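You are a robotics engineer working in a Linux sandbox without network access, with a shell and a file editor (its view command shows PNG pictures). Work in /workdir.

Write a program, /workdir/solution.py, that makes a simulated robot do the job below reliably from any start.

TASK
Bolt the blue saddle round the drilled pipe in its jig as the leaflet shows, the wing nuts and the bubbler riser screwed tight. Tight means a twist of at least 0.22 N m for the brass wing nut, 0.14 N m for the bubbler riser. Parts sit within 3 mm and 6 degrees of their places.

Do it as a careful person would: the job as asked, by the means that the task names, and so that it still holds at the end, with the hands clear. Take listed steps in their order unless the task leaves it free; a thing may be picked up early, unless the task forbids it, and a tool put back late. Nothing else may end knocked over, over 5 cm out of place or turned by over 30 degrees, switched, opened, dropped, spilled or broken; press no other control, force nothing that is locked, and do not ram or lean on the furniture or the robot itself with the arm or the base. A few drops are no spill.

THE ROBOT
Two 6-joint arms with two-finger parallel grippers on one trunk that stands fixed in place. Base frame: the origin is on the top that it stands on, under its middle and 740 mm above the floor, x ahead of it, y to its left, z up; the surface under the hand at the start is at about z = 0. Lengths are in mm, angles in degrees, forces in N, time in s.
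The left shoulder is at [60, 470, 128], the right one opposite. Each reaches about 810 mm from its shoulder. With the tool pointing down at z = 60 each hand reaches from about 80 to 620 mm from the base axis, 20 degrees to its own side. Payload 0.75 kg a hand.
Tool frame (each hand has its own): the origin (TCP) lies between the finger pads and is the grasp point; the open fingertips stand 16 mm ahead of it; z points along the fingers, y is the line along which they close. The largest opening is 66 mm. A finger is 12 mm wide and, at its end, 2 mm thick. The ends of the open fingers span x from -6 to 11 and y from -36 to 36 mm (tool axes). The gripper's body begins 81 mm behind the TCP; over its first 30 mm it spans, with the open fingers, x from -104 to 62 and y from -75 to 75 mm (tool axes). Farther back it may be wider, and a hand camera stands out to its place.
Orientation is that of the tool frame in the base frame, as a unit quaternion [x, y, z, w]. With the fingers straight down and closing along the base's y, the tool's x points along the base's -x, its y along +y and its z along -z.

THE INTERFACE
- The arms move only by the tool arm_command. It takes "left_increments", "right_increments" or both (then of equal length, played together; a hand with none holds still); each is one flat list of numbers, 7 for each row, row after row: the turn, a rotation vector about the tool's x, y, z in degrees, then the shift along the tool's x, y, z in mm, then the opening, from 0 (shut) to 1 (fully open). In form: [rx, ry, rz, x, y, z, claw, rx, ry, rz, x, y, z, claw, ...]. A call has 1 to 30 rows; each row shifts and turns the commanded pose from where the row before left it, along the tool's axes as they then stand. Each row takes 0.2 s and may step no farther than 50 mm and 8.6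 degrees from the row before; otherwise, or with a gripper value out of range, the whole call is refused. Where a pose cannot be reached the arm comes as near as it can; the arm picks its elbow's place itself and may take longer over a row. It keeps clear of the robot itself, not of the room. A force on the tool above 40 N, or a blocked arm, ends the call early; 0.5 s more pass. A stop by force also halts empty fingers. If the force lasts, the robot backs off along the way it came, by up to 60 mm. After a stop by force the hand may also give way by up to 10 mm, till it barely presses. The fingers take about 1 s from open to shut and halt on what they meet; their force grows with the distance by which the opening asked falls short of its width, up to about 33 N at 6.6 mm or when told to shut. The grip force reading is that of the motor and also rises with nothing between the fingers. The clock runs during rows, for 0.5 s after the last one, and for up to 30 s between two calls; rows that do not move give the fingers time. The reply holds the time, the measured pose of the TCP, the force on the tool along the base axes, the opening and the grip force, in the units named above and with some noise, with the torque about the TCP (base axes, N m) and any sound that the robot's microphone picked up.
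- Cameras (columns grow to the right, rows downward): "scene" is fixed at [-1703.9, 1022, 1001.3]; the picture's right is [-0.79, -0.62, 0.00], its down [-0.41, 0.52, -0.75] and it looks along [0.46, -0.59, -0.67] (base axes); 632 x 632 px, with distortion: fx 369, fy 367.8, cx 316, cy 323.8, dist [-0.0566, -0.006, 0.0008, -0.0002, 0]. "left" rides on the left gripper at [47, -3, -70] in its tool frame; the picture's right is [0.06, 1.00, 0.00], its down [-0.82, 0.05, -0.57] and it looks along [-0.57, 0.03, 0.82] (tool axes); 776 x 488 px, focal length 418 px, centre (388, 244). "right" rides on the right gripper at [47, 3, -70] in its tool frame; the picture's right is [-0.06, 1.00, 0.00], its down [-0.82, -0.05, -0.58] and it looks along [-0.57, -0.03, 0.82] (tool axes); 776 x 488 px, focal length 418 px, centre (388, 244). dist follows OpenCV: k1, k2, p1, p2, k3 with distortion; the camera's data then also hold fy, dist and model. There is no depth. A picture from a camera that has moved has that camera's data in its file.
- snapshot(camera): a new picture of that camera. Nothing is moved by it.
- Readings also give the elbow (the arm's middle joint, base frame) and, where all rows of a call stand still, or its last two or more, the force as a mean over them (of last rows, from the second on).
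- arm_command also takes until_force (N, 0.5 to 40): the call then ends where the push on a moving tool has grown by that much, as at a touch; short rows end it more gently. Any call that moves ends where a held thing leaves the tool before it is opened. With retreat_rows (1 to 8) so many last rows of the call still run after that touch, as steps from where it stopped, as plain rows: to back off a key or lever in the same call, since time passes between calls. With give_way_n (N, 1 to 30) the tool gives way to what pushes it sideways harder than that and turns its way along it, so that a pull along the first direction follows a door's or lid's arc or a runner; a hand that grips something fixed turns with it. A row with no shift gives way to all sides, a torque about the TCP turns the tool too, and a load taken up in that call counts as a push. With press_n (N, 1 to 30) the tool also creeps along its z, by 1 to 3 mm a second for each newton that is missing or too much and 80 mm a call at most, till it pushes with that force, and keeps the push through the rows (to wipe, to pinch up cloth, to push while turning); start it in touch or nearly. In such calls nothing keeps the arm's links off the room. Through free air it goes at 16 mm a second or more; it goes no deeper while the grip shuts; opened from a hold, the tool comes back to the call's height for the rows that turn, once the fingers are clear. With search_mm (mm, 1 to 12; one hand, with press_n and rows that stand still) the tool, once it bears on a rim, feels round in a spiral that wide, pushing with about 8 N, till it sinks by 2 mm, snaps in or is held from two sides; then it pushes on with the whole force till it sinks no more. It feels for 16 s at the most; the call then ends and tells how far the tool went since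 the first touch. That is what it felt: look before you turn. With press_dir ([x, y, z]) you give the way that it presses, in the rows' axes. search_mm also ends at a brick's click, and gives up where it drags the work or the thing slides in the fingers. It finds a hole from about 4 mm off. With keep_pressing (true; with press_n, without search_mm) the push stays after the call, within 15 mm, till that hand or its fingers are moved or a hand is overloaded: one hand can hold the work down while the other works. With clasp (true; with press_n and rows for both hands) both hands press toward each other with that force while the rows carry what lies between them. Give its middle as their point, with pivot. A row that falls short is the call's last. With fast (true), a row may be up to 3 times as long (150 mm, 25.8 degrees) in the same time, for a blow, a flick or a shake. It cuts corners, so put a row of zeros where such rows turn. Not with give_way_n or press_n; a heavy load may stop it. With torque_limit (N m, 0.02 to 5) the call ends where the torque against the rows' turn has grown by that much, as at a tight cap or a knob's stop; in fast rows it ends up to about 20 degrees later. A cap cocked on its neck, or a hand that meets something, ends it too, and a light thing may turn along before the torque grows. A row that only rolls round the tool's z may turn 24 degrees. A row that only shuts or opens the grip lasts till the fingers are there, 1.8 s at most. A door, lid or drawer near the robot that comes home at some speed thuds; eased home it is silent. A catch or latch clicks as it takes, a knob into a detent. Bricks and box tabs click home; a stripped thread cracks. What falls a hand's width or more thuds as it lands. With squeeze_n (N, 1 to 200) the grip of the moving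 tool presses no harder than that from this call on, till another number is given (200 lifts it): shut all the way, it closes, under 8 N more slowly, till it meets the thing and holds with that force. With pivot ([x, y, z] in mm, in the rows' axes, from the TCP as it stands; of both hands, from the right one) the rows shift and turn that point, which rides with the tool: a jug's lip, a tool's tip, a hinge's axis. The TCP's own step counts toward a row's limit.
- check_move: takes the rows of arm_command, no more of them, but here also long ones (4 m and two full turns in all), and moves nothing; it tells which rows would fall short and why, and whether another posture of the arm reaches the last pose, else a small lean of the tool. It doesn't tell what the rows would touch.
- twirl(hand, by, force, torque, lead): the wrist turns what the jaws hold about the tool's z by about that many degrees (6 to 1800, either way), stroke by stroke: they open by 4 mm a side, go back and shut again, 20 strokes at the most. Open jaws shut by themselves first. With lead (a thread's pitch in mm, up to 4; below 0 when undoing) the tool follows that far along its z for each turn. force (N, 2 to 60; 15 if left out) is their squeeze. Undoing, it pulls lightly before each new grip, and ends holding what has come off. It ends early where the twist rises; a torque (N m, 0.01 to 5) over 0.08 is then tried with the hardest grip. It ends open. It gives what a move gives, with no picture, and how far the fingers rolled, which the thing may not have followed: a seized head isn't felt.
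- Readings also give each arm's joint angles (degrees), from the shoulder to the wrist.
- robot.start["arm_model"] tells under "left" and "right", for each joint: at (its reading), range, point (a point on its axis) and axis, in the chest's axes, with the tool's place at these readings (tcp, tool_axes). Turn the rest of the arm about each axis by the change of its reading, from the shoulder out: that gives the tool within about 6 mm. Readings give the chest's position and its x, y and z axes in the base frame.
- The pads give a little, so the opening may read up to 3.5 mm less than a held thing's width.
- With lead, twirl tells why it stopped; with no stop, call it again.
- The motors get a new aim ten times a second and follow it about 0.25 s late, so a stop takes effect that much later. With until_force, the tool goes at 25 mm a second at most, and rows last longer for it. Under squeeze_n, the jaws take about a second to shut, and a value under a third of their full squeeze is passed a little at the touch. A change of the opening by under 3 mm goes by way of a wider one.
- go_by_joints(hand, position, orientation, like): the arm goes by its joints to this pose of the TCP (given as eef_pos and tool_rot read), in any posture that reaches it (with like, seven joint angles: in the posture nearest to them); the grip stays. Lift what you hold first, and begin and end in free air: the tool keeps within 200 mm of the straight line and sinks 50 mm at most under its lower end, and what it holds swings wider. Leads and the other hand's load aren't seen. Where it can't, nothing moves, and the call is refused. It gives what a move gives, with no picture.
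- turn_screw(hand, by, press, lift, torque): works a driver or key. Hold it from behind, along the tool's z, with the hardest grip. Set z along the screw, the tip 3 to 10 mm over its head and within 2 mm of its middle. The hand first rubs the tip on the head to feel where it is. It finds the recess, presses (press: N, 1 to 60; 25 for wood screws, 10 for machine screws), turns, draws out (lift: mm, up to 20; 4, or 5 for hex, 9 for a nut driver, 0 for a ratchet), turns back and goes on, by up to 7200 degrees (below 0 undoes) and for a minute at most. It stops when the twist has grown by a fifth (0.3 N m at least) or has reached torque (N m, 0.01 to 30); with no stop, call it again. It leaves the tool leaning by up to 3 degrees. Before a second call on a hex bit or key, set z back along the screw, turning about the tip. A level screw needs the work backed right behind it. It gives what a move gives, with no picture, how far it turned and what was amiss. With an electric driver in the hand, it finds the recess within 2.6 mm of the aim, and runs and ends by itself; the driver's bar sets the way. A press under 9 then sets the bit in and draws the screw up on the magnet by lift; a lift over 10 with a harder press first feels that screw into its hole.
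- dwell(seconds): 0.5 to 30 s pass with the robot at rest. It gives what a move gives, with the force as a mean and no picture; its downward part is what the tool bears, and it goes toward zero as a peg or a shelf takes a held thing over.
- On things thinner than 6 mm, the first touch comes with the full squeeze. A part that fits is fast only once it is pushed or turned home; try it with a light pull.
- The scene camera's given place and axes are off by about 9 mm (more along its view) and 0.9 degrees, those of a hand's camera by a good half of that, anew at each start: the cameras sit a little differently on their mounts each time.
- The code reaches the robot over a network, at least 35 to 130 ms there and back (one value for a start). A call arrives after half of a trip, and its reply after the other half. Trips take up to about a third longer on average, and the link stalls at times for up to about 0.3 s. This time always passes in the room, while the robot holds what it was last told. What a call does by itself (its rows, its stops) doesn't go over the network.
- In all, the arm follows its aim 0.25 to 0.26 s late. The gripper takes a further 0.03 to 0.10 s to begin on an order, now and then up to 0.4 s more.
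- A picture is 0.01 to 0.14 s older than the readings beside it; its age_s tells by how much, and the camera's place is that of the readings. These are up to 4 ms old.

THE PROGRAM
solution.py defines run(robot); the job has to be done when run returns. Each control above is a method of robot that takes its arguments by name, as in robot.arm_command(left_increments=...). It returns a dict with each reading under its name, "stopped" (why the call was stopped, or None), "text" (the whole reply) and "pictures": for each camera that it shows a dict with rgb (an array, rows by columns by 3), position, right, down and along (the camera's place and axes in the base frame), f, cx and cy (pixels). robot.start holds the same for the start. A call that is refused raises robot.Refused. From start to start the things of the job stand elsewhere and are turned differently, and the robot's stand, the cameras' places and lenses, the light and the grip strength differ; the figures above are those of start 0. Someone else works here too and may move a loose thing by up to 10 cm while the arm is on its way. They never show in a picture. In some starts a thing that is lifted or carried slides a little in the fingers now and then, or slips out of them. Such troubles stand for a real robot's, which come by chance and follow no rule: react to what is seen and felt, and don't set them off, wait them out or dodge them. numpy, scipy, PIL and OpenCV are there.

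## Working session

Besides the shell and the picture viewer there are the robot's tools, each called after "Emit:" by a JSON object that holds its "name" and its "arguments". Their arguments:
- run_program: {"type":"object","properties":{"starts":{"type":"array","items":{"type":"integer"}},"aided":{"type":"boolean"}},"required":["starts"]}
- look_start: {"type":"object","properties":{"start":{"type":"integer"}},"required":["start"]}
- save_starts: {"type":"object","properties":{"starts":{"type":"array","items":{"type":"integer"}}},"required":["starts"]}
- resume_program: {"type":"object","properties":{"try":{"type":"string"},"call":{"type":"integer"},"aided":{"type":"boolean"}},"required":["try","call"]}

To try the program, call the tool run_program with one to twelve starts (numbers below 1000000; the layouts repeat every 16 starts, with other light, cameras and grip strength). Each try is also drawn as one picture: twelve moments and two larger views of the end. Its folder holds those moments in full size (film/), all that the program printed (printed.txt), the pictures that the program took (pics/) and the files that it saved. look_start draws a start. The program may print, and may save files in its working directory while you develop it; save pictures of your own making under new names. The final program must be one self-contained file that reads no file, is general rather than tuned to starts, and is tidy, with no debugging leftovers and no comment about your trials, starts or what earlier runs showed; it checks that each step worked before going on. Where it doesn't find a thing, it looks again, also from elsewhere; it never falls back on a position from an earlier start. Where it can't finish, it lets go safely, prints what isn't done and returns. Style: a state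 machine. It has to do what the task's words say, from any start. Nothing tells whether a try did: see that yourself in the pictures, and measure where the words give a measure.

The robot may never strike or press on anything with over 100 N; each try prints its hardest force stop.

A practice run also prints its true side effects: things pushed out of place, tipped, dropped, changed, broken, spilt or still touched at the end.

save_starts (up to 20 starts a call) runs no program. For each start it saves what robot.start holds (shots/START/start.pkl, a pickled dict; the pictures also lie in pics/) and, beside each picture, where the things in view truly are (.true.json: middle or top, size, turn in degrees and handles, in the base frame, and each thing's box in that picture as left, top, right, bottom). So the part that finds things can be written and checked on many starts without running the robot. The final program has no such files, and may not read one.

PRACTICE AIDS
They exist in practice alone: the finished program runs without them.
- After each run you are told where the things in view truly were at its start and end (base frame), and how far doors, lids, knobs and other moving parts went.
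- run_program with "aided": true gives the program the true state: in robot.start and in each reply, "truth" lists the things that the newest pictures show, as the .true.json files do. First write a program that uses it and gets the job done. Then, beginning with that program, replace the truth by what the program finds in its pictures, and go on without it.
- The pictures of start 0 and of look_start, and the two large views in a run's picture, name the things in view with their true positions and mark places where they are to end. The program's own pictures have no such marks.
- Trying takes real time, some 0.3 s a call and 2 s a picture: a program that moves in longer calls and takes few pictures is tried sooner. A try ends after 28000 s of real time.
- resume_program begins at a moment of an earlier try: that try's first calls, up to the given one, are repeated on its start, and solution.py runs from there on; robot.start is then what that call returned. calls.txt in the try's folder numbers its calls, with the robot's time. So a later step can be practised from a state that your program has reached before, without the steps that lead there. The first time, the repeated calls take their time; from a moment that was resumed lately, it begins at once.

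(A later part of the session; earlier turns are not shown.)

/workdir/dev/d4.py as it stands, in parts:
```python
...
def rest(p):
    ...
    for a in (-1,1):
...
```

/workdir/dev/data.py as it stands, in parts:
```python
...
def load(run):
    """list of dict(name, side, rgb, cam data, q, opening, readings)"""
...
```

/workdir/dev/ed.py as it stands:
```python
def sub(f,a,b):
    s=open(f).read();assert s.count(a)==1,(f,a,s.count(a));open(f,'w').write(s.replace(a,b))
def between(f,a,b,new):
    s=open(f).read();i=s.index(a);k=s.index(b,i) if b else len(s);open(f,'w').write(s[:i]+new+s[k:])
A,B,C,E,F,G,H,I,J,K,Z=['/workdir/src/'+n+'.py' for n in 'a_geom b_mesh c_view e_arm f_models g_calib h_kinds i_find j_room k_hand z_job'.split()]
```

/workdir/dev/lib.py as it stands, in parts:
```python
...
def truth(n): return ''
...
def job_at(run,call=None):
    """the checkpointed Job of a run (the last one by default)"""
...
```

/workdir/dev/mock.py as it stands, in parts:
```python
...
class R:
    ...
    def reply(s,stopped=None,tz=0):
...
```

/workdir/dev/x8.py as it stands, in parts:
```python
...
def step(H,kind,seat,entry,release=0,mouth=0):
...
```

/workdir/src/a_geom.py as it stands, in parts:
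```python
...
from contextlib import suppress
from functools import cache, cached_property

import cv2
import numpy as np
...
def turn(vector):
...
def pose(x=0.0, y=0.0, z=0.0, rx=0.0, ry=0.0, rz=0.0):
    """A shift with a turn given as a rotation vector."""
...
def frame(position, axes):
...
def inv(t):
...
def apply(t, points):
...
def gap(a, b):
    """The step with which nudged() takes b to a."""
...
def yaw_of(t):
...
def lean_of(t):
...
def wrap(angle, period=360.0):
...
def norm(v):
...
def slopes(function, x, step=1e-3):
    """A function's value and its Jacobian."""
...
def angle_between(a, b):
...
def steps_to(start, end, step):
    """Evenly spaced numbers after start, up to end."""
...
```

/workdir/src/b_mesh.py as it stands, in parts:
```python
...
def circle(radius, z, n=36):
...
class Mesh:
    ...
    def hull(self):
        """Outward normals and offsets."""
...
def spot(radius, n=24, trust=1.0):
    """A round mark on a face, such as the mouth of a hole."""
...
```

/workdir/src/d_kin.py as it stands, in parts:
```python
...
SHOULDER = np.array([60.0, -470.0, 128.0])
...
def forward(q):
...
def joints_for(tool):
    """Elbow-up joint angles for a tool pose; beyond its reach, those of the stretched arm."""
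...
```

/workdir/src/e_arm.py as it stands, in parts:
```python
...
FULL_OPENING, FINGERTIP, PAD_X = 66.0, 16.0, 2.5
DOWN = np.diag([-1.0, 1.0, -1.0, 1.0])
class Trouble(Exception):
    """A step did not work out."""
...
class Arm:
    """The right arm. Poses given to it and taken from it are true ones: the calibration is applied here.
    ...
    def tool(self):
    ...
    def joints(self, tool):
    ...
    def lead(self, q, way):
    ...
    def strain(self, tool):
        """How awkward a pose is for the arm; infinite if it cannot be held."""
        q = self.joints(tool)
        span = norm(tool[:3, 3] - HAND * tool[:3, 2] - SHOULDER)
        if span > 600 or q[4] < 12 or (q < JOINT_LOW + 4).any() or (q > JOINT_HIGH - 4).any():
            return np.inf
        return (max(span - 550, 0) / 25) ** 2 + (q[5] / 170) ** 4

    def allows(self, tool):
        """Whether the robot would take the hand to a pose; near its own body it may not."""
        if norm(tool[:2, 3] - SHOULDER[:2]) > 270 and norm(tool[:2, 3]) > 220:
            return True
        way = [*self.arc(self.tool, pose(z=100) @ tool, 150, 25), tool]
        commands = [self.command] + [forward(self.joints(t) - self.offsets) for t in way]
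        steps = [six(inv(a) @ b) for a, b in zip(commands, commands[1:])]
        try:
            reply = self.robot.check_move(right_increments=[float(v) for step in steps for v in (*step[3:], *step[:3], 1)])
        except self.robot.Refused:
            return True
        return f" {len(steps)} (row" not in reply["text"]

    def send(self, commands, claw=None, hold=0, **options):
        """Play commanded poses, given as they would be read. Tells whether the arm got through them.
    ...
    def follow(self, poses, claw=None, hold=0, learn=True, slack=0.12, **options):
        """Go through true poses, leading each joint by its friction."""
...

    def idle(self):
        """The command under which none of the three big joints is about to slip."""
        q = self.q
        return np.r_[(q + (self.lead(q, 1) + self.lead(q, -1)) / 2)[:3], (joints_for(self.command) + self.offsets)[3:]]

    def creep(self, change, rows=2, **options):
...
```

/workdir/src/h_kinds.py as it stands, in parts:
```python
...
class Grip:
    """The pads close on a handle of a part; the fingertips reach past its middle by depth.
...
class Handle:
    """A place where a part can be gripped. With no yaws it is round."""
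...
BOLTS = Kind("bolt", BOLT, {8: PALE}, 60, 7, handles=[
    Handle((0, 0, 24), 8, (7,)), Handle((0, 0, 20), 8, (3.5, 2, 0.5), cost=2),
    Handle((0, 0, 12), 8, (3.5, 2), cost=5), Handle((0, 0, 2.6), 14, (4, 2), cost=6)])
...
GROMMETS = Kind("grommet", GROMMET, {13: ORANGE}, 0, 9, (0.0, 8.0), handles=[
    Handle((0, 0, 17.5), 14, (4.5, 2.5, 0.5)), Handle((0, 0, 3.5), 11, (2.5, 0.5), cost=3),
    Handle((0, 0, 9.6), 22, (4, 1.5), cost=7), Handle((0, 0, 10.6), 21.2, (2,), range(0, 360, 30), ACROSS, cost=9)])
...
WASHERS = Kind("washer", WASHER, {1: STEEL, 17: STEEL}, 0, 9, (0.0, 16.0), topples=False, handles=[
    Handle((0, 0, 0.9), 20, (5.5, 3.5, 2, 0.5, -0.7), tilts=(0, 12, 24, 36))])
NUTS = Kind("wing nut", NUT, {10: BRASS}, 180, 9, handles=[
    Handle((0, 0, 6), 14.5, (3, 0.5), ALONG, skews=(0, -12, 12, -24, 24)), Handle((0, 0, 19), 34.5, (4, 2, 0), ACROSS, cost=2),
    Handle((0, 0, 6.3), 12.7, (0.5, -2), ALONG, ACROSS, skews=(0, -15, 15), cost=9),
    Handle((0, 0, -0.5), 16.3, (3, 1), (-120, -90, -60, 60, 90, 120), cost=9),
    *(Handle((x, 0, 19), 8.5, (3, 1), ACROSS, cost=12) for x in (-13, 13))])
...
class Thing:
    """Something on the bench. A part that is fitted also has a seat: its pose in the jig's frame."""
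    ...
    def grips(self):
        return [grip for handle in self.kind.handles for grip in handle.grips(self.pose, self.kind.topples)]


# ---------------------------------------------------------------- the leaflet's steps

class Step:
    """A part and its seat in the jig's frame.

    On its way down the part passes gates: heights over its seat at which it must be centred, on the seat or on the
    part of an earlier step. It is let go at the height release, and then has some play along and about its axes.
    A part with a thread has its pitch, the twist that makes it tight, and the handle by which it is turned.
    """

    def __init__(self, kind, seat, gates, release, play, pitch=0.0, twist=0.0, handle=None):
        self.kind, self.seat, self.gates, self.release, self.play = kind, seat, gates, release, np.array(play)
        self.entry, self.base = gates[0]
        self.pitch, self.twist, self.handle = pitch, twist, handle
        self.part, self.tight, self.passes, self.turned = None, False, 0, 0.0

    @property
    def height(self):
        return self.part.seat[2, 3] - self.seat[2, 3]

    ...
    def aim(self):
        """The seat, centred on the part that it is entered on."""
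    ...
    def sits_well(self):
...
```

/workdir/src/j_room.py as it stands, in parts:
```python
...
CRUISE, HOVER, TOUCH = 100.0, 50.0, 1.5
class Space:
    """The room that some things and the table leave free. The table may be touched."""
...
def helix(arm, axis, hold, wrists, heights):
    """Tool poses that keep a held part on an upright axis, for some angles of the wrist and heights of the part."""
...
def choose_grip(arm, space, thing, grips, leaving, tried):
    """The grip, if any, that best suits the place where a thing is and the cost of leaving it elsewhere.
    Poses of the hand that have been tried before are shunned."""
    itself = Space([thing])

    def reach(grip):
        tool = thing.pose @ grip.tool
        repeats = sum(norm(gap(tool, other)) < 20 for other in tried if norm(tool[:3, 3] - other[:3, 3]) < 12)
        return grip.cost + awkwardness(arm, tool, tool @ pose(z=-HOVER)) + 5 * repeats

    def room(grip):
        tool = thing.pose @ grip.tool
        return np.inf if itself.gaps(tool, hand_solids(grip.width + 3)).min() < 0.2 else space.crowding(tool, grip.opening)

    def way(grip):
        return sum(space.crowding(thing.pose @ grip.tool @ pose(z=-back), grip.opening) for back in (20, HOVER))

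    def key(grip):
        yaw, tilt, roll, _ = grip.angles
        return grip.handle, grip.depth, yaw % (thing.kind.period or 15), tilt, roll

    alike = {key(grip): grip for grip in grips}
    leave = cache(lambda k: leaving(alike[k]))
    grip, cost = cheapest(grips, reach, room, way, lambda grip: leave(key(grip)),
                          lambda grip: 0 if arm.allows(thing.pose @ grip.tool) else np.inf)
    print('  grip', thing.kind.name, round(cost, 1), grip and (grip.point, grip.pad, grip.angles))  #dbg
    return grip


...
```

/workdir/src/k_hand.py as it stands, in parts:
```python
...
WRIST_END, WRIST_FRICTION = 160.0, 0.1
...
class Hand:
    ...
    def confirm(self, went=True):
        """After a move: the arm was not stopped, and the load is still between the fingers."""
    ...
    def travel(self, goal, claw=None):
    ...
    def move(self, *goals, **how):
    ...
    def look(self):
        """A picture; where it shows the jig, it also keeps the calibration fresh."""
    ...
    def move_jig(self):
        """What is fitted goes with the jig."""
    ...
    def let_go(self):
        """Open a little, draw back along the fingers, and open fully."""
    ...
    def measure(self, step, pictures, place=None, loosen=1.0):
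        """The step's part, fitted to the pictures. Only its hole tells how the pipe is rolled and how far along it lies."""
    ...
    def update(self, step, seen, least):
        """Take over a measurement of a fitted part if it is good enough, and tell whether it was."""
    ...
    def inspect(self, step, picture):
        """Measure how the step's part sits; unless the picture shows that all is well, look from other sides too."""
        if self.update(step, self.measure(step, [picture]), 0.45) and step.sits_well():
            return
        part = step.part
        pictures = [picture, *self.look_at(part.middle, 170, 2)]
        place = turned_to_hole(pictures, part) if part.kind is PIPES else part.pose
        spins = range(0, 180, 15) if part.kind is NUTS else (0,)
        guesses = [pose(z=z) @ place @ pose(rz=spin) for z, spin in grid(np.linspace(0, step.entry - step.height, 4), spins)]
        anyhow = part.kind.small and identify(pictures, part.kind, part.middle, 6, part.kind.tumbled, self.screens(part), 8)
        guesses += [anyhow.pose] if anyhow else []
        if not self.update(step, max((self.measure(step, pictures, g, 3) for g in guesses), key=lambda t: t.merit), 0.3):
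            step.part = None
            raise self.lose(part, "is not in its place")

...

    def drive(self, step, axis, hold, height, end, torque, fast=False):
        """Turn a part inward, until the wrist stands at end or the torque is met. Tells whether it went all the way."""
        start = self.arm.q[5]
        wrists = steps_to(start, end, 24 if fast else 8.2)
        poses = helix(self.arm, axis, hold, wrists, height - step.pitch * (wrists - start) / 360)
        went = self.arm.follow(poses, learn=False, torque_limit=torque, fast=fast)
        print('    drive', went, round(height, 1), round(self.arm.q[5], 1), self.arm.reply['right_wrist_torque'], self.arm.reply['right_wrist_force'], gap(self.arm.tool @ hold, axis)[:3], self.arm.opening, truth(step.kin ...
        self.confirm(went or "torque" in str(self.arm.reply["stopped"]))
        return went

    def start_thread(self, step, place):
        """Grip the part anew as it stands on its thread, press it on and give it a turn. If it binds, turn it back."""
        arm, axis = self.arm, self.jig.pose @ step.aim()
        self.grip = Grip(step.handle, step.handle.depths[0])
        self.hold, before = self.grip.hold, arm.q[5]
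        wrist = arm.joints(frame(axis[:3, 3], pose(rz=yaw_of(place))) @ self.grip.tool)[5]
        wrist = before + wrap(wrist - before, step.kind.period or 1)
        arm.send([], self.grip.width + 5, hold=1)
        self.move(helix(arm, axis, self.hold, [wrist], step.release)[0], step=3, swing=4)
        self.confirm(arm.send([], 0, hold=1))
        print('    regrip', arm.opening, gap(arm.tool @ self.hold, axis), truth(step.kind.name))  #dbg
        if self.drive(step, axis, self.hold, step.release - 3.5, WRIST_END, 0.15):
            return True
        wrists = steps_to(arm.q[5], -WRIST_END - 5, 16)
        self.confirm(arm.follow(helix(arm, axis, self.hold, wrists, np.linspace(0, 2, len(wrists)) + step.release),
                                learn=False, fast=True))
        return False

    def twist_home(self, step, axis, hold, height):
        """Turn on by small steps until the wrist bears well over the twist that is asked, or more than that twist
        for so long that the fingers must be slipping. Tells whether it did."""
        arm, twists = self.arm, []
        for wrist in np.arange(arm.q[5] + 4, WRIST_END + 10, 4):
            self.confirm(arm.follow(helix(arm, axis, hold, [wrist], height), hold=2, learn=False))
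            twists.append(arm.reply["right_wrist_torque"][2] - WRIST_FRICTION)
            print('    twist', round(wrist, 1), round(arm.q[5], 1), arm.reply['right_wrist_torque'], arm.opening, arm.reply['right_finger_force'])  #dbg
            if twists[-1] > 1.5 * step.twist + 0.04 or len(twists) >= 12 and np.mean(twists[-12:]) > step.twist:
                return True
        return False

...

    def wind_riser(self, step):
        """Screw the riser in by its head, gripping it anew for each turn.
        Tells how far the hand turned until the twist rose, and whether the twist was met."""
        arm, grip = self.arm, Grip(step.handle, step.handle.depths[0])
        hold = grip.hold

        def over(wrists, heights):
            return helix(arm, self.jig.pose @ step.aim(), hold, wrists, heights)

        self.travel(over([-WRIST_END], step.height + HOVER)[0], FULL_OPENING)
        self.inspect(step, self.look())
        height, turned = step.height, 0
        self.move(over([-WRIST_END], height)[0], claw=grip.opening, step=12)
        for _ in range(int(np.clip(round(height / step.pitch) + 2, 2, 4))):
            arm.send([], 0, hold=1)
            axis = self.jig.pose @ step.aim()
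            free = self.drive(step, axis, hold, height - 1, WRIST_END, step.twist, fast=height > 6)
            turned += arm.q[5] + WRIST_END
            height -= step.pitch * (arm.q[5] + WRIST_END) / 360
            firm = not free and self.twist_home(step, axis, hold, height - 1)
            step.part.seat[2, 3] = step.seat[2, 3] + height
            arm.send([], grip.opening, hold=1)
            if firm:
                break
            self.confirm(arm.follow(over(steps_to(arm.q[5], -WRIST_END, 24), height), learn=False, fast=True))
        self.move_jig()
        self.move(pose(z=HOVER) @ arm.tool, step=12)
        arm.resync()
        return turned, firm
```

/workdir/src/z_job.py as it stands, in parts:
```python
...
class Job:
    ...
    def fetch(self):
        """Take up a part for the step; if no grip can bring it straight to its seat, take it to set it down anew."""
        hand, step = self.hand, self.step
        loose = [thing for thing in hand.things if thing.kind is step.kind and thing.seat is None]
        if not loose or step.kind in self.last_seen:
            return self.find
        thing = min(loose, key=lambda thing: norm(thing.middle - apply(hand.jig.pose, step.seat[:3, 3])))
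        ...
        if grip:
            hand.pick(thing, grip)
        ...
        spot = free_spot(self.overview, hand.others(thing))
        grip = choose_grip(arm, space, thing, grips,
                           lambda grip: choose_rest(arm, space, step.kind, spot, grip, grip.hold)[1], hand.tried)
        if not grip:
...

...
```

```bash
cd /workdir/dev; cp -r ../src ../keep/src_030; python3 - <<'EOF'
from ed import *
# B: body check
sub(E,"return (max(span - 550, 0) / 25) ** 2 + (q[5] / 170) ** 4","return (max(span - 550, 0) / 25) ** 2 + (max(q[2] - 148, 0) / 5) ** 2 + (q[5] / 170) ** 4")
sub(E,"if norm(tool[:2, 3] - SHOULDER[:2]) > 270 and norm(tool[:2, 3]) > 220:","if norm(tool[:2, 3] - SHOULDER[:2]) > 270 and norm(tool[:2, 3]) > 220 and self.joints(tool)[2] < 148:")
sub(J,"""    alike = {key(grip): grip for grip in grips}
""","""    def allowed(grip):
        return 0 if all(arm.allows(thing.pose @ grip.tool @ pose(z=-back)) for back in (0, HOVER)) else np.inf

    alike = {key(grip): grip for grip in grips}
""")
sub(J,"""lambda grip: leave(key(grip)),
                          lambda grip: 0 if arm.allows(thing.pose @ grip.tool) else np.inf)""","lambda grip: leave(key(grip)), allowed)")
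sub(J,"+ 5 * repeats\n","+ 5 * repeats ** 2\n")
# A: quiet wrist turns
sub(E,"""    def idle(self):
        \"\"\"The command under which none of the three big joints is about to slip.\"\"\"
        q = self.q
        return np.r_[(q + (self.lead(q, 1) + self.lead(q, -1)) / 2)[:3], (joints_for(self.command) + self.offsets)[3:]]
""","""    def resting(self, q):
        \"\"\"The command under which joints that stand at q are not about to slip.\"\"\"
        return q + (self.lead(q, 1) + self.lead(q, -1)) / 2

    def idle(self):
        \"\"\"The present command, with the three big joints at rest.\"\"\"
        return np.r_[self.resting(self.q)[:3], (joints_for(self.command) + self.offsets)[3:]]

    def swivel(self, point, target, wrists):
        \"\"\"Commands that turn the wrist and lean it so that a point of the tool stays over a target.
        The big joints are left at rest: they give way to a push, but they do not jump.\"\"\"
        q, commands = self.q, []
        for wrist in wrists:
            at, levers = slopes(lambda lean: apply(self.base @ forward(np.r_[q[:3], lean, wrist]), point)[:2], q[3:5])
            lean = np.clip(np.linalg.lstsq(levers, target[:2] - at, 0.2)[0], -2.5, 2.5)
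            commands.append(forward(self.resting(np.r_[q[:3], q[3:5] + lean, wrist]) - self.offsets))
        return commands
""")
between(K,"    def twist_home(","    def wind_riser(",'''    def twist_home(self, step, axis, hold):
        """Turn on by small steps until the wrist bears well over the twist that is asked, or more than that twist
        for so long that the fingers must be slipping. Tells whether it did; it gives up if the fingers come off."""
        arm, twists = self.arm, []
        start = frame([*axis[:2, 3], (arm.tool @ hold)[2, 3]], axis)
        for command in arm.swivel(apply(hold, step.handle.point), axis[:3, 3], np.arange(arm.q[5] + 4, WRIST_END + 10, 4)):
            self.confirm(arm.send([command], hold=2))
            twists.append(arm.reply["right_wrist_torque"][2] - WRIST_FRICTION)
            print('    twist', round(arm.q[5], 1), arm.reply['right_wrist_torque'], arm.opening, arm.reply['right_finger_force'], gap(arm.tool @ hold, axis)[:3], truth(step.kind.name))  #dbg
            if twists[-1] > 1.5 * step.twist + 0.04 or len(twists) >= 12 and np.mean(twists[-12:]) > step.twist:
                return True
            if twists[-1] < max(twists) - 0.28 or norm(gap(arm.tool @ hold, start)[:3]) > 4.5:
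                break
        return False

    def wind_nut(self, step):
        """Push a wing nut round by some half turns, with the fingers as a fork between its wings.
        Tells how far it turned and whether its twist was met."""
        arm, nut = self.arm, step.part
        fork, gap_width, play, lift, end = inv(pose(z=14) @ DOWN @ pose(-3, 0, -FINGERTIP)), 16, 43, 13.5, 125

        def over(wrists, heights):
            return helix(arm, self.jig.pose @ step.aim(), fork, wrists, heights)

        def between_wings():
            return wrap(arm.joints(pose(*nut.pose[:3, 3], rz=yaw_of(nut.pose)) @ inv(fork))[5] + 75, 180) - 75

        expected = step.height
        self.travel(over([between_wings()], expected + 24)[0], 34)
        self.inspect(step, self.look())
        start = between_wings()
        self.move(over([start], step.height + lift + 2)[0], claw=gap_width, hold=1)
        if step.height > max(expected + 2, step.release - 1.5):
            self.start_thread(step, nut.pose)
            nut.seat = inv(self.jig.pose) @ arm.tool @ self.hold
            self.let_go()
            raise Trouble("the wing nut had not taken its thread")
        height, way_in, turned = max(min(step.height, expected + 0.5), 0), [], 0
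        for _ in range(int(np.clip(round(2 * height / step.pitch), 2, 5))):
            self.confirm(arm.follow(way_in + over(start, height + np.array([5, 0])), learn=False, fast=True))
            if (arm.tool @ fork)[2, 3] > step.seat[2, 3] + height + 4:
                raise Trouble("the fingers did not get between the wings")
            axis, fast = self.jig.pose @ step.aim(), bool(height > 2)
            print('    entered', round(height, 1), gap(arm.tool @ fork, axis)[:3])  #dbg
            commands = arm.swivel(apply(fork, step.handle.point), axis[:3, 3], steps_to(arm.q[5], end, 24 if fast else 8.2))
            free = self.turned_freely(arm.send(commands, torque_limit=step.twist, fast=fast))
            print('    swivel', free, round(arm.q[5], 1), arm.reply['right_wrist_torque'], arm.reply['right_wrist_force'], gap(arm.tool @ fork, axis)[:3], arm.opening, truth(step.kind.name))  #dbg
            firm = not free and self.twist_home(step, axis, fork)
            wrist, astray = arm.q[5], norm(gap(arm.tool @ fork, axis)[:2]) > 3.5
            turned += wrist - play - start
            height -= step.pitch * (wrist - play - start) / 360
            nut.seat = inv(self.jig.pose) @ over([wrist - play], height)[0] @ fork
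            self.move_jig()
            way_out = over(wrist - np.array([20, 30, 35, 35]), height + np.array([0, 7, lift, lift]))
            if not free or astray:
                arm.send(arm.swivel(apply(fork, step.handle.point), axis[:3, 3], [wrist - 20]), gap_width + 3)
                break
            start = wrist - play - 180
            way_in = way_out + over([*steps_to(wrist - 35, start, 24), start], height + lift)
        self.confirm(arm.follow(way_out + [pose(z=12) @ way_out[-1]], learn=False, fast=True))
        return turned, firm

''')
sub(K,"self.twist_home(step, axis, hold, height - 1)","self.twist_home(step, axis, hold)")
between(K,"    def drive(","    def start_thread(",'''    def turned_freely(self, went):
        """After a turn with a torque limit: nothing but that torque has stopped it. Tells whether it went all the way."""
        self.confirm(went or "torque" in str(self.arm.reply["stopped"]))
        return went

    def drive(self, step, axis, height, torque, fast=False):
        """Turn a gripped part inward, until the wrist is at its end or the torque is met."""
        start = self.arm.q[5]
        wrists = steps_to(start, WRIST_END, 24 if fast else 8.2)
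        poses = helix(self.arm, axis, self.hold, wrists, height - step.pitch * (wrists - start) / 360)
        went = self.arm.follow(poses, learn=False, torque_limit=torque, fast=fast)
        print('    drive', went, round(height, 1), round(self.arm.q[5], 1), self.arm.reply['right_wrist_torque'], self.arm.reply['right_wrist_force'], gap(self.arm.tool @ self.hold, axis)[:3], self.arm.opening, truth(step.kind.name))  #dbg
        return self.turned_freely(went)

''')
sub(K,"if self.drive(step, axis, self.hold, step.release - 3.5, WRIST_END, 0.15):","if self.drive(step, axis, step.release - 3.5, 0.15):")
sub(K,"        hold = grip.hold\n\n        def over","        self.hold = hold = grip.hold\n\n        def over")
sub(K,"free = self.drive(step, axis, hold, height - 1, WRIST_END, step.twist, fast=height > 6)","free = self.drive(step, axis, height - 1, step.twist, fast=bool(height > 6))")
# C
sub(K,"if self.update(step, self.measure(step, [picture]), 0.45) and step.sits_well():","if self.update(step, self.measure(step, [picture]), 0.55) and step.sits_well():")
# D
sub(H,"""        return [grip for handle in self.kind.handles for grip in handle.grips(self.pose, self.kind.topples)]
""","""        return [grip for handle in self.kind.handles for grip in handle.grips(self.pose, self.kind.topples)]

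    def pinches(self):
        \"\"\"Makeshift grips on whatever of it stands out toward the hand, for a part that lies in a tight spot.\"\"\"
        grips, tips = [], [tip for lean in (0, 18, 34, 50) for tip in circle(lean, 0, 1 + lean // 3)]
        for tip, spin, reach in product(tips, range(0, 360, 20), (5, 9)):
            axes = self.pose[:3, :3].T @ turn(tip) @ turn([0, 0, spin])
            points = self.mesh.cloud @ axes
            end = points[:, 2].max() - reach
            points = points[points[:, 2] > end]
            aside = np.abs(points[:, 0] - points[:, 0].mean())
            across, core = points[aside < 6, 1], points[(aside < 4) & (points[:, 2] > end + 2)]
            if len(core):
                left, right = core[core[:, 1] < across.min() + 0.8], core[core[:, 1] > across.max() - 0.8]
                pairs = [(a, b) for a in left for b in right if angle_between(b - a, [0, 1, 0]) < 20]
                if pairs and 2 < np.ptp(across) < 50:
                    point = np.mean(pairs, (0, 1))
                    point[1], depth = (across.min() + across.max()) / 2, point[2] - end
                    yaw, roll, tilt = Rotation.from_matrix(axes).as_euler("ZXY", degrees=True)
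                    grips.append(Grip(Handle(axes @ point, np.ptp(across), (depth,), cost=30 - reach), depth, yaw, tilt, roll))
        return grips
""")
sub(A,"from functools import cache, cached_property\n","from functools import cache, cached_property\nfrom itertools import product\n")
sub(Z,"        grip = choose_grip(arm, space, thing, grips,\n","        grip = choose_grip(arm, space, thing, grips + thing.pinches(),\n")
EOF
cat > t102.py <<'EOF'
"""grip feasibility of small parts that lie about the jig"""
from lib import *
import lib,time,io,contextlib
Arm.allows=lambda *a:True
rng=np.random.default_rng(1)
run='030_start43';S=pickle.load(open(f'/workdir/runs/{run}/states.pkl','rb'))
for kind,name in ((BOLTS,'bolt'),(GROMMETS,'grommet'),(WASHERS,'washer'),(NUTS,'wing nut')):
    call=[k for k in sorted(S) if S[k][0]=='choose '+name][1 if name=='bolt' else 0]
    J=job_at(run,call);H=J.hand;others=[t for t in H.things if not(t.kind and t.kind.name==name and t.seat is None)];sp=Space(others)
    jig=H.jig.pose;n=0;res=[]
    while n<int(sys.argv[1]):
        rests=kind.fallen+[pose()]
        p=jig@pose(rng.uniform(-60,60),rng.uniform(-80,80),16 if rng.random()<.75 or kind is BOLTS else 45.2 if kind is GROMMETS else 54.4)@rests[rng.integers(len(rests))]
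        t=Thing(kind.mesh,p,kind);c=apply(p,kind.mesh.cloud);loc=apply(inv(jig),t.middle)
        if loc[2]>45 and not(22<abs(loc[0])<50 and abs(loc[1])<22): continue
        P=sp.points.T;P=P[norm(P-t.middle)<kind.size+3];P=P[P[:,2]>c[:,2].min()+1.5]
        if len(P) and (apply(inv(p),P)@kind.mesh.hull[:,:3].T+kind.mesh.hull[:,3]).max(1).min()<0: continue
        if loc[2]<40 and kind is not BOLTS and abs(loc[1])<24 and abs(loc[0])<30: continue
        if norm(np.abs(loc[:2])-[40,0])<13 and loc[2]<40: continue
        n+=1;t0=time.time()
        with contextlib.redirect_stdout(io.StringIO()):
            a=choose_grip(H.arm,sp,t,t.grips(),lambda g:0,[]);pp=t.pinches() if not a else []
            b=a or choose_grip(H.arm,sp,t,pp,lambda g:0,[])
        res.append((bool(a),bool(b)))
        if not a: print('  ',name,loc.round(),round(lean_of(p)),len(pp),b and (round(b.width,1),round(b.depth,1),round(lean_of(p@b.tool@DOWN))),round(time.time()-t0,1))
    print(name,np.mean(res,0))
EOF
python3 t102.py 30
```

```text
bolt [1. 1.]
   grommet [57. 20. 26.] 57 302 (np.float64(20.9), np.float64(3.3), 18) 3.7
   grommet [-28. -34.  26.] 57 300 (np.float64(21.1), np.float64(2.8), 34) 4.5
   grommet [23. 53. 26.] 113 316 (np.float64(13.8), np.float64(3.3), 18) 3.6
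grommet [0.9 1. ]
   washer [ 25. -31.  17.] 0 366 None 2.4
   washer [-41. -36.  17.] 0 366 None 1.7
   washer [-3. 48. 17.] 0 366 None 1.7
   washer [ 7. 59. 17.] 0 366 None 1.6
   washer [ 31. -30.  17.] 0 366 None 1.6
   washer [ 6. 68. 17.] 0 366 None 1.5
   washer [-41.  35.  17.] 0 366 (np.float64(19.7), np.float64(5.4), 18) 1.5
   washer [-25.  74.  17.] 0 366 None 1.4
   washer [-27.  20.  55.] 0 366 (np.float64(19.3), np.float64(4.1), 34) 1.6
   washer [35. 28. 17.] 0 366 None 1.6
   washer [-16. -28.  17.] 0 366 None 1.6
   washer [-22.  31.  17.] 0 366 None 1.6
   washer [-10.  30.  17.] 0 366 None 1.5
   washer [13. 37. 17.] 0 366 None 1.6
   washer [21. 35. 17.] 0 366 None 1.5
   washer [  2. -59.  17.] 0 366 None 1.5
washer [0.47 0.53]
   wing nut [ 25. -48.  23.] 97 130 None 1.6
   wing nut [15. 40. 23.] 97 148 None 1.5
   wing nut [-12. -46.  23.] 97 172 None 1.7
   wing nut [26. 43. 23.] 97 148 None 1.6
   wing nut [27. 41. 27.] 180 228 None 1.9
   wing nut [-56. -51.  29.] 58 244 (np.float64(14.4), np.float64(3.2), 18) 1.4
   wing nut [-34. -27.  27.] 180 214 None 1.8
wing nut [0.77 0.8 ]
```

```bash
cd /workdir && ls && wc -l src/*.py && ls runs | tail -20
```

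```text
dev
keep
pics
runs
shots
solution.py
src
start0
v
   125 src/a_geom.py
   109 src/b_mesh.py
   204 src/c_view.py
    26 src/d_kin.py
   257 src/e_arm.py
    82 src/f_models.py
    91 src/g_calib.py
   240 src/h_kinds.py
   242 src/i_find.py
   141 src/j_room.py
   439 src/k_hand.py
   280 src/z_job.py
  2236 total
026_start53
027_start20
028_start32
028_start34
028_start36
028_start46
028_start57
028_start69
029_start35
029_start38
029_start39
029_start43
029_start49
029_start58
030_start35
030_start38
030_start39
030_start43
030_start49
030_start58
```

```bash
cd /workdir && cat src/z_job.py
```

```text
# ---------------------------------------------------------------- the job, as a state machine

SURVEY = [(50, 190, 330, -8, 0), (80, 210, 310, 0, 0), (78, 340, 310, 0, 0), (60, 440, 310, 15, 0), (38, 380, 310, 0, 0),
          (40, 380, 310, 0, 90), (10, 380, 310, 0, 90), (-20, 320, 310, 0, 90), (-30, 200, 310, 0, 90),
          (25, 200, 310, 0, 40), (0, 300, 310, 0, -40), (-5, 440, 310, 15, -160), (50, 380, 310, 0, -160)]
TOUR = [(200, -110, 0, 0), (220, -60, 15, -10), (280, 10, 25, 15), (230, 45, -15, 0), (170, 80, -5, -20),
        (220, 110, 15, 0), (200, 170, 0, 10)]
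BENCH = (40, 570, -670, 200)
PATIENCE = 16
PATIENCE = 10  #dbg
STOCK = {PIPES: 1, OUTLETS: 1, LOWERS: 1, RACKS: 1, RISERS: 1, GROMMETS: 1, NUTS: 2, BOLTS: 2, WASHERS: 2}


class Job:
    """Each state does its work and returns the next state."""

    def __init__(self, robot):
        self.robot, self.hand = robot, Hand(robot)
        self.steps = leaflet_steps()
        self.step = self.trouble = None
        self.setbacks, self.overview, self.last_seen, self.vain = 0, [], {}, []
        self.pipe_is_true = self.disturbed = False

    def run(self, state):
        while state:
            print('>>', state.__name__, self.step and self.step.kind.name, self.hand.arm.reply['time_s'])  #dbg
            try:
                state = state()
            except Trouble as trouble:
                print('TROUBLE', trouble)  #dbg
                self.trouble, self.setbacks = trouble, self.setbacks + 1
                if isinstance(trouble, Gone):
                    self.last_seen[trouble.thing.kind] = trouble.thing.middle
                    self.vain.append(trouble.thing.middle)
                state = self.recover if self.setbacks < PATIENCE else self.give_up

    def sweep(self):
        pictures = []
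        for view in SURVEY:
            self.hand.move(radial(*view), claw=FULL_OPENING)
            pictures.append(self.hand.arm.look())
        self.overview = pictures[:]
        return pictures

    def take_in(self, pictures, kind, fallen=False):
        """Add the things of a kind that are not known yet."""
        things = self.hand.things
        missing = STOCK.get(kind, 1) - sum(thing.kind is kind for thing in things)
        found = search(pictures, kind, things, BENCH, missing, fallen, 0.55) if missing else []
        missing and print('  found', kind.name, [(six(t.pose), round(t.merit, 2)) for t in found])  #dbg
        things += found

    def pursue(self, pictures, kind, area, least, trust):
        """Add one thing of a kind, however it lies. Others look like it from afar, so each is looked at from near by;
        what lies where the hand has reached in vain is trusted less."""
        def credit(thing):
            return thing.merit - 0.15 * sum(norm(thing.middle - point) < 20 for point in self.vain)

        hand, found = self.hand, []
        hints = search(pictures, kind, hand.things, area, 5, True, least)
        for hint in sorted(hints, key=lambda hint: -credit(hint) * (0.5 + hint.share)):
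            print('  hint', kind.name, six(hint.pose), round(lean_of(hint.pose)), round(hint.merit, 2), round(hint.share, 2))  #dbg
            near = hand.look_at(hint.middle, 160 + 1.5 * kind.size, 3)
            found += search(near, kind, hand.things, square(hint.middle, 10 + kind.size), 1, True, 0.5)
            print('  found', kind.name, [(six(t.pose), round(lean_of(t.pose)), round(t.merit, 2)) for t in found])  #dbg
            if found and credit(found[-1]) > 0.62:
                break
        found = sorted((thing for thing in found if credit(thing) > trust), key=credit)[-1:]
        hand.things += found
        return bool(found)

    # ---- states

    def park_left(self):
        """The left arm is not needed; it goes out of the way."""
        start, shoulder = self.robot.start, SHOULDER[:2] * [1, -1]
        at, axes = np.array(start["left_eef_pos"]), Rotation.from_quat(start["left_tool_rot"]).as_matrix()
        if at[1] < shoulder[1] - 70:
            rows = []
            for goal in (np.r_[shoulder + 380 * unit(at[:2] - shoulder), 290], np.r_[shoulder + [340, 0], 290]):
                count = int(norm(goal - at) / 45) + 1
                rows += [0, 0, 0, *((goal - at) @ axes / count).tolist(), 1] * count
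                at = goal
            self.robot.arm_command(left_increments=rows)
        return self.survey

    def survey(self):
        """Calibrate at the jig, and find what stands on the bench."""
        hand = self.hand
        arm, calibration = hand.arm, hand.calibration
        del hand.things[2:]
        arm.resync()
        hand.move(raised(arm, arm.tool, 310 - arm.tool[2, 3]), claw=FULL_OPENING)
        pictures = self.sweep()
        if not any(calibration.spot_jig(pictures[i], hand.jig.pose[:2, 3]) for i in (0, 9, 12, 1)):
            raise Trouble("the jig is not to be seen")
        for picture in pictures:
            arm.register(picture)
            calibration.see_jig(picture)
        hand.move_jig()
        for picture in pictures:
            arm.register(picture)
        hand.things += [hand.jig, spot_leaflet(pictures, (530, -200)), spot_leaflet(pictures, (400, -880))]
        for view in TOUR:
            tool = viewpoint(apply(hand.jig.pose, [0, 0, 30]), *view)
            if np.isfinite(awkwardness(arm, tool, tool) + Space(hand.things).crowding(tool, FULL_OPENING)):
                hand.travel(tool)
                pictures.append(hand.look())
        for picture in pictures:
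            arm.register(picture)
        print(calibration.x, [(six(t.pose), t.merit) for t in hand.things[3:]])  #dbg
        for kind in STOCK:
            self.take_in(pictures, kind)
        cradles = [Thing(CRADLE, pose(*t.pose[:2, 3], rz=yaw_of(t.pose)), CRADLES)
                   for t in hand.things if t.kind is PIPES and t.pose[2, 3] > 21]
        hand.things += cradles
        self.take_in(pictures, CRADLES)
        for kind in STOCK:
            self.take_in(pictures, kind, fallen=True)
        return self.choose

    def choose(self):
        """Go on with the first step that is not done. Both wing nuts are started before they are run down in turns."""
        step = next((step for step in self.steps if not step.part), None)
        slack = [other for other in self.steps if other.part and not other.done]
        if slack and not (step and step.kind is slack[0].kind):
            step = max(slack, key=lambda other: other.height)
        checkpoint('choose ' + (step.kind.name if step else ''), self)  #dbg
        self.step = step
        if not step:
            return self.finish
        if self.setbacks >= PATIENCE:
            return self.give_up
        if self.disturbed:
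            return self.review
        if not self.pipe_is_true and (step.kind is OUTLETS or step.part):
            return self.true_pipe
        return self.tighten if step.part else self.fetch

    def find(self):
        """Look for the step's part: first round the place where it was last, then all over the bench."""
        hand, kind = self.hand, self.step.kind
        if kind in self.last_seen:
            point = self.last_seen.pop(kind) * [1, 1, 0] + 10 * UP
            if self.pursue(hand.look_at(point, 280, 3), kind, square(point, 135), 0.42, 0.48):
                return self.fetch
        hand.travel(radial(*SURVEY[0]), FULL_OPENING)
        if self.pursue(self.sweep(), kind, BENCH, 0.3, 0):
            return self.fetch
        raise Trouble(f"no {kind.name} is to be seen")

    def fetch(self):
        """Take up a part for the step; if no grip can bring it straight to its seat, take it to set it down anew."""
        hand, step = self.hand, self.step
        loose = [thing for thing in hand.things if thing.kind is step.kind and thing.seat is None]
        if not loose or step.kind in self.last_seen:
            return self.find
        thing = min(loose, key=lambda thing: norm(thing.middle - apply(hand.jig.pose, step.seat[:3, 3])))
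        arm, space, grips = hand.arm, Space(hand.others(thing)), thing.grips()
        grip = choose_grip(arm, space, thing, [grip for grip in grips if grip.straight or not step.pitch],
                           lambda grip: hand.choose_place(step, grip, grip.hold, space)[2], hand.tried)
        if grip:
            hand.pick(thing, grip)
            return self.fit
        spot = free_spot(self.overview, hand.others(thing))
        grip = choose_grip(arm, space, thing, grips + thing.pinches(),
                           lambda grip: choose_rest(arm, space, step.kind, spot, grip, grip.hold)[1], hand.tried)
        if not grip:
            raise hand.lose(thing, "can't be gripped where it lies")
        hand.pick(thing, grip)
        return self.set_down

    def set_down(self):
        """Leave the load on the table, where it is then found anew."""
        hand, part = self.hand, self.hand.load
        hand.set_down(free_spot(self.overview, hand.others()))
        hand.things.remove(part)
        self.last_seen[part.kind], self.setbacks = part.middle, self.setbacks + 1
        return self.choose

    def fit(self):
        """Put the load in its place. If it slips out right over it, it may well have dropped in."""
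        hand, step, part = self.hand, self.step, self.hand.load
        self.pipe_is_true &= step.kind is RISERS
        try:
            hand.insert(step)
        except Gone:
            if norm((inv(hand.jig.pose) @ part.pose)[:2, 3] - step.aim()[:2, 3]) > 6:
                raise
            hand.things.append(part)
        lift = pose(z=step.release if step.pitch else 0, rz=yaw_of(inv(hand.jig.pose) @ part.pose))
        step.part, part.seat = part, pose(*step.aim()[:3, 3]) @ lift
        hand.move_jig()
        hand.let_go()
        return self.check

    def check(self):
        """See that the part sits in its place, and how the parts sit on which later ones are centred."""
        hand, step, part = self.hand, self.step, self.step.part
        picture = hand.look()
        hand.inspect(step, picture)
        if not step.sits_well():
            step.part = part.seat = None
            raise Trouble(f"the {step.kind.name} sits badly")
        for base in {later.base for later in self.steps if later.base and later.base.part and not later.part} - {step}:
            hand.update(base, hand.measure(base, [picture]), 0.45)
        return self.choose

    def review(self):
        """Look again at the part that was laid in last, in case it has been disturbed."""
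        fitted, self.disturbed = [step for step in self.steps if step.part], False
        if not fitted or fitted[-1].twist:
            return self.choose
        self.step = fitted[-1]
        return self.check

    def true_pipe(self):
        """The pipe rolls easily; its hole must be on top before it is covered and before it is clamped."""
        pipe = next(step for step in self.steps if step.kind is PIPES)
        self.pipe_is_true = not self.hand.true_pipe(pipe, self.step.kind is not OUTLETS)
        if self.pipe_is_true:
            return self.choose
        for step in self.steps:
            if step.base is pipe and step.part:
                step.part.seat = step.aim()
        self.hand.move_jig()
        raise Trouble("the pipe does not lie true")

    def tighten(self):
        """Screw a part on. It is tight when, seen at its seat and turned once more, it bears its twist at once.
        Where one wing nut goes down, the other may come slack."""
        hand, step = self.hand, self.step
        step.passes += 1
        turned, firm = (hand.wind_nut if step.kind is NUTS else hand.wind_riser)(step)
        print('  wound', round(turned), firm, round(step.height, 1), truth('nut'), truth('half'), truth('pipe'), truth('riser'))  #dbg
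        step.turned += turned
        if turned > 60:
            for other in self.steps:
                other.tight &= other.kind is not step.kind
        elif firm and step.height > 0.6 * step.release > step.pitch * step.turned / 360:
            raise Trouble(f"the {step.kind.name} binds before it is home")
        else:
            step.tight = firm
        if not step.tight and step.passes > 9:
            raise Trouble(f"the {step.kind.name} does not get tight")
        return self.choose

    def recover(self):
        """Get the hand clear of things again after a trouble. A part that won't go in is set down and gripped anew."""
        hand, arm = self.hand, self.hand.arm
        self.disturbed |= bool(norm(arm.tool[:2, 3] - hand.jig.pose[:2, 3]) < 130)
        if not hand.load and arm.opening < FULL_OPENING - 3:
            arm.send([], min(arm.opening + 6, FULL_OPENING), hold=1)
        if arm.tool[2, 3] < 200:
            arm.move(raised(arm, arm.tool, 50), step=12)
        arm.resync()
        hand.confirm()
        return self.set_down if hand.load else self.choose if self.step else self.survey

    def give_up(self):
        """Let go safely and tell what is left."""
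        hand, arm = self.hand, self.hand.arm
        print("Not done:", ", ".join(step.kind.name for step in self.steps if not step.done), "-", self.trouble)
        try:
            if hand.load:
                hand.set_down(free_spot(self.overview, hand.others()))
        except Trouble as trouble:
            print("The part in the hand could not be set down with care:", trouble)
        arm.send([], min(arm.opening + 8, FULL_OPENING), hold=2)
        arm.move(raised(arm, arm.tool, 80), step=12)

    def finish(self):
        """Take the hand well away from the work."""
        self.hand.move(raised(self.hand.arm, self.hand.arm.tool, 80), claw=FULL_OPENING)
        print("Done: the saddle is bolted round the pipe; the wing nuts and the riser are tight.")


def run(robot):
    job = Job(robot)
    job.run(job.park_left)
```

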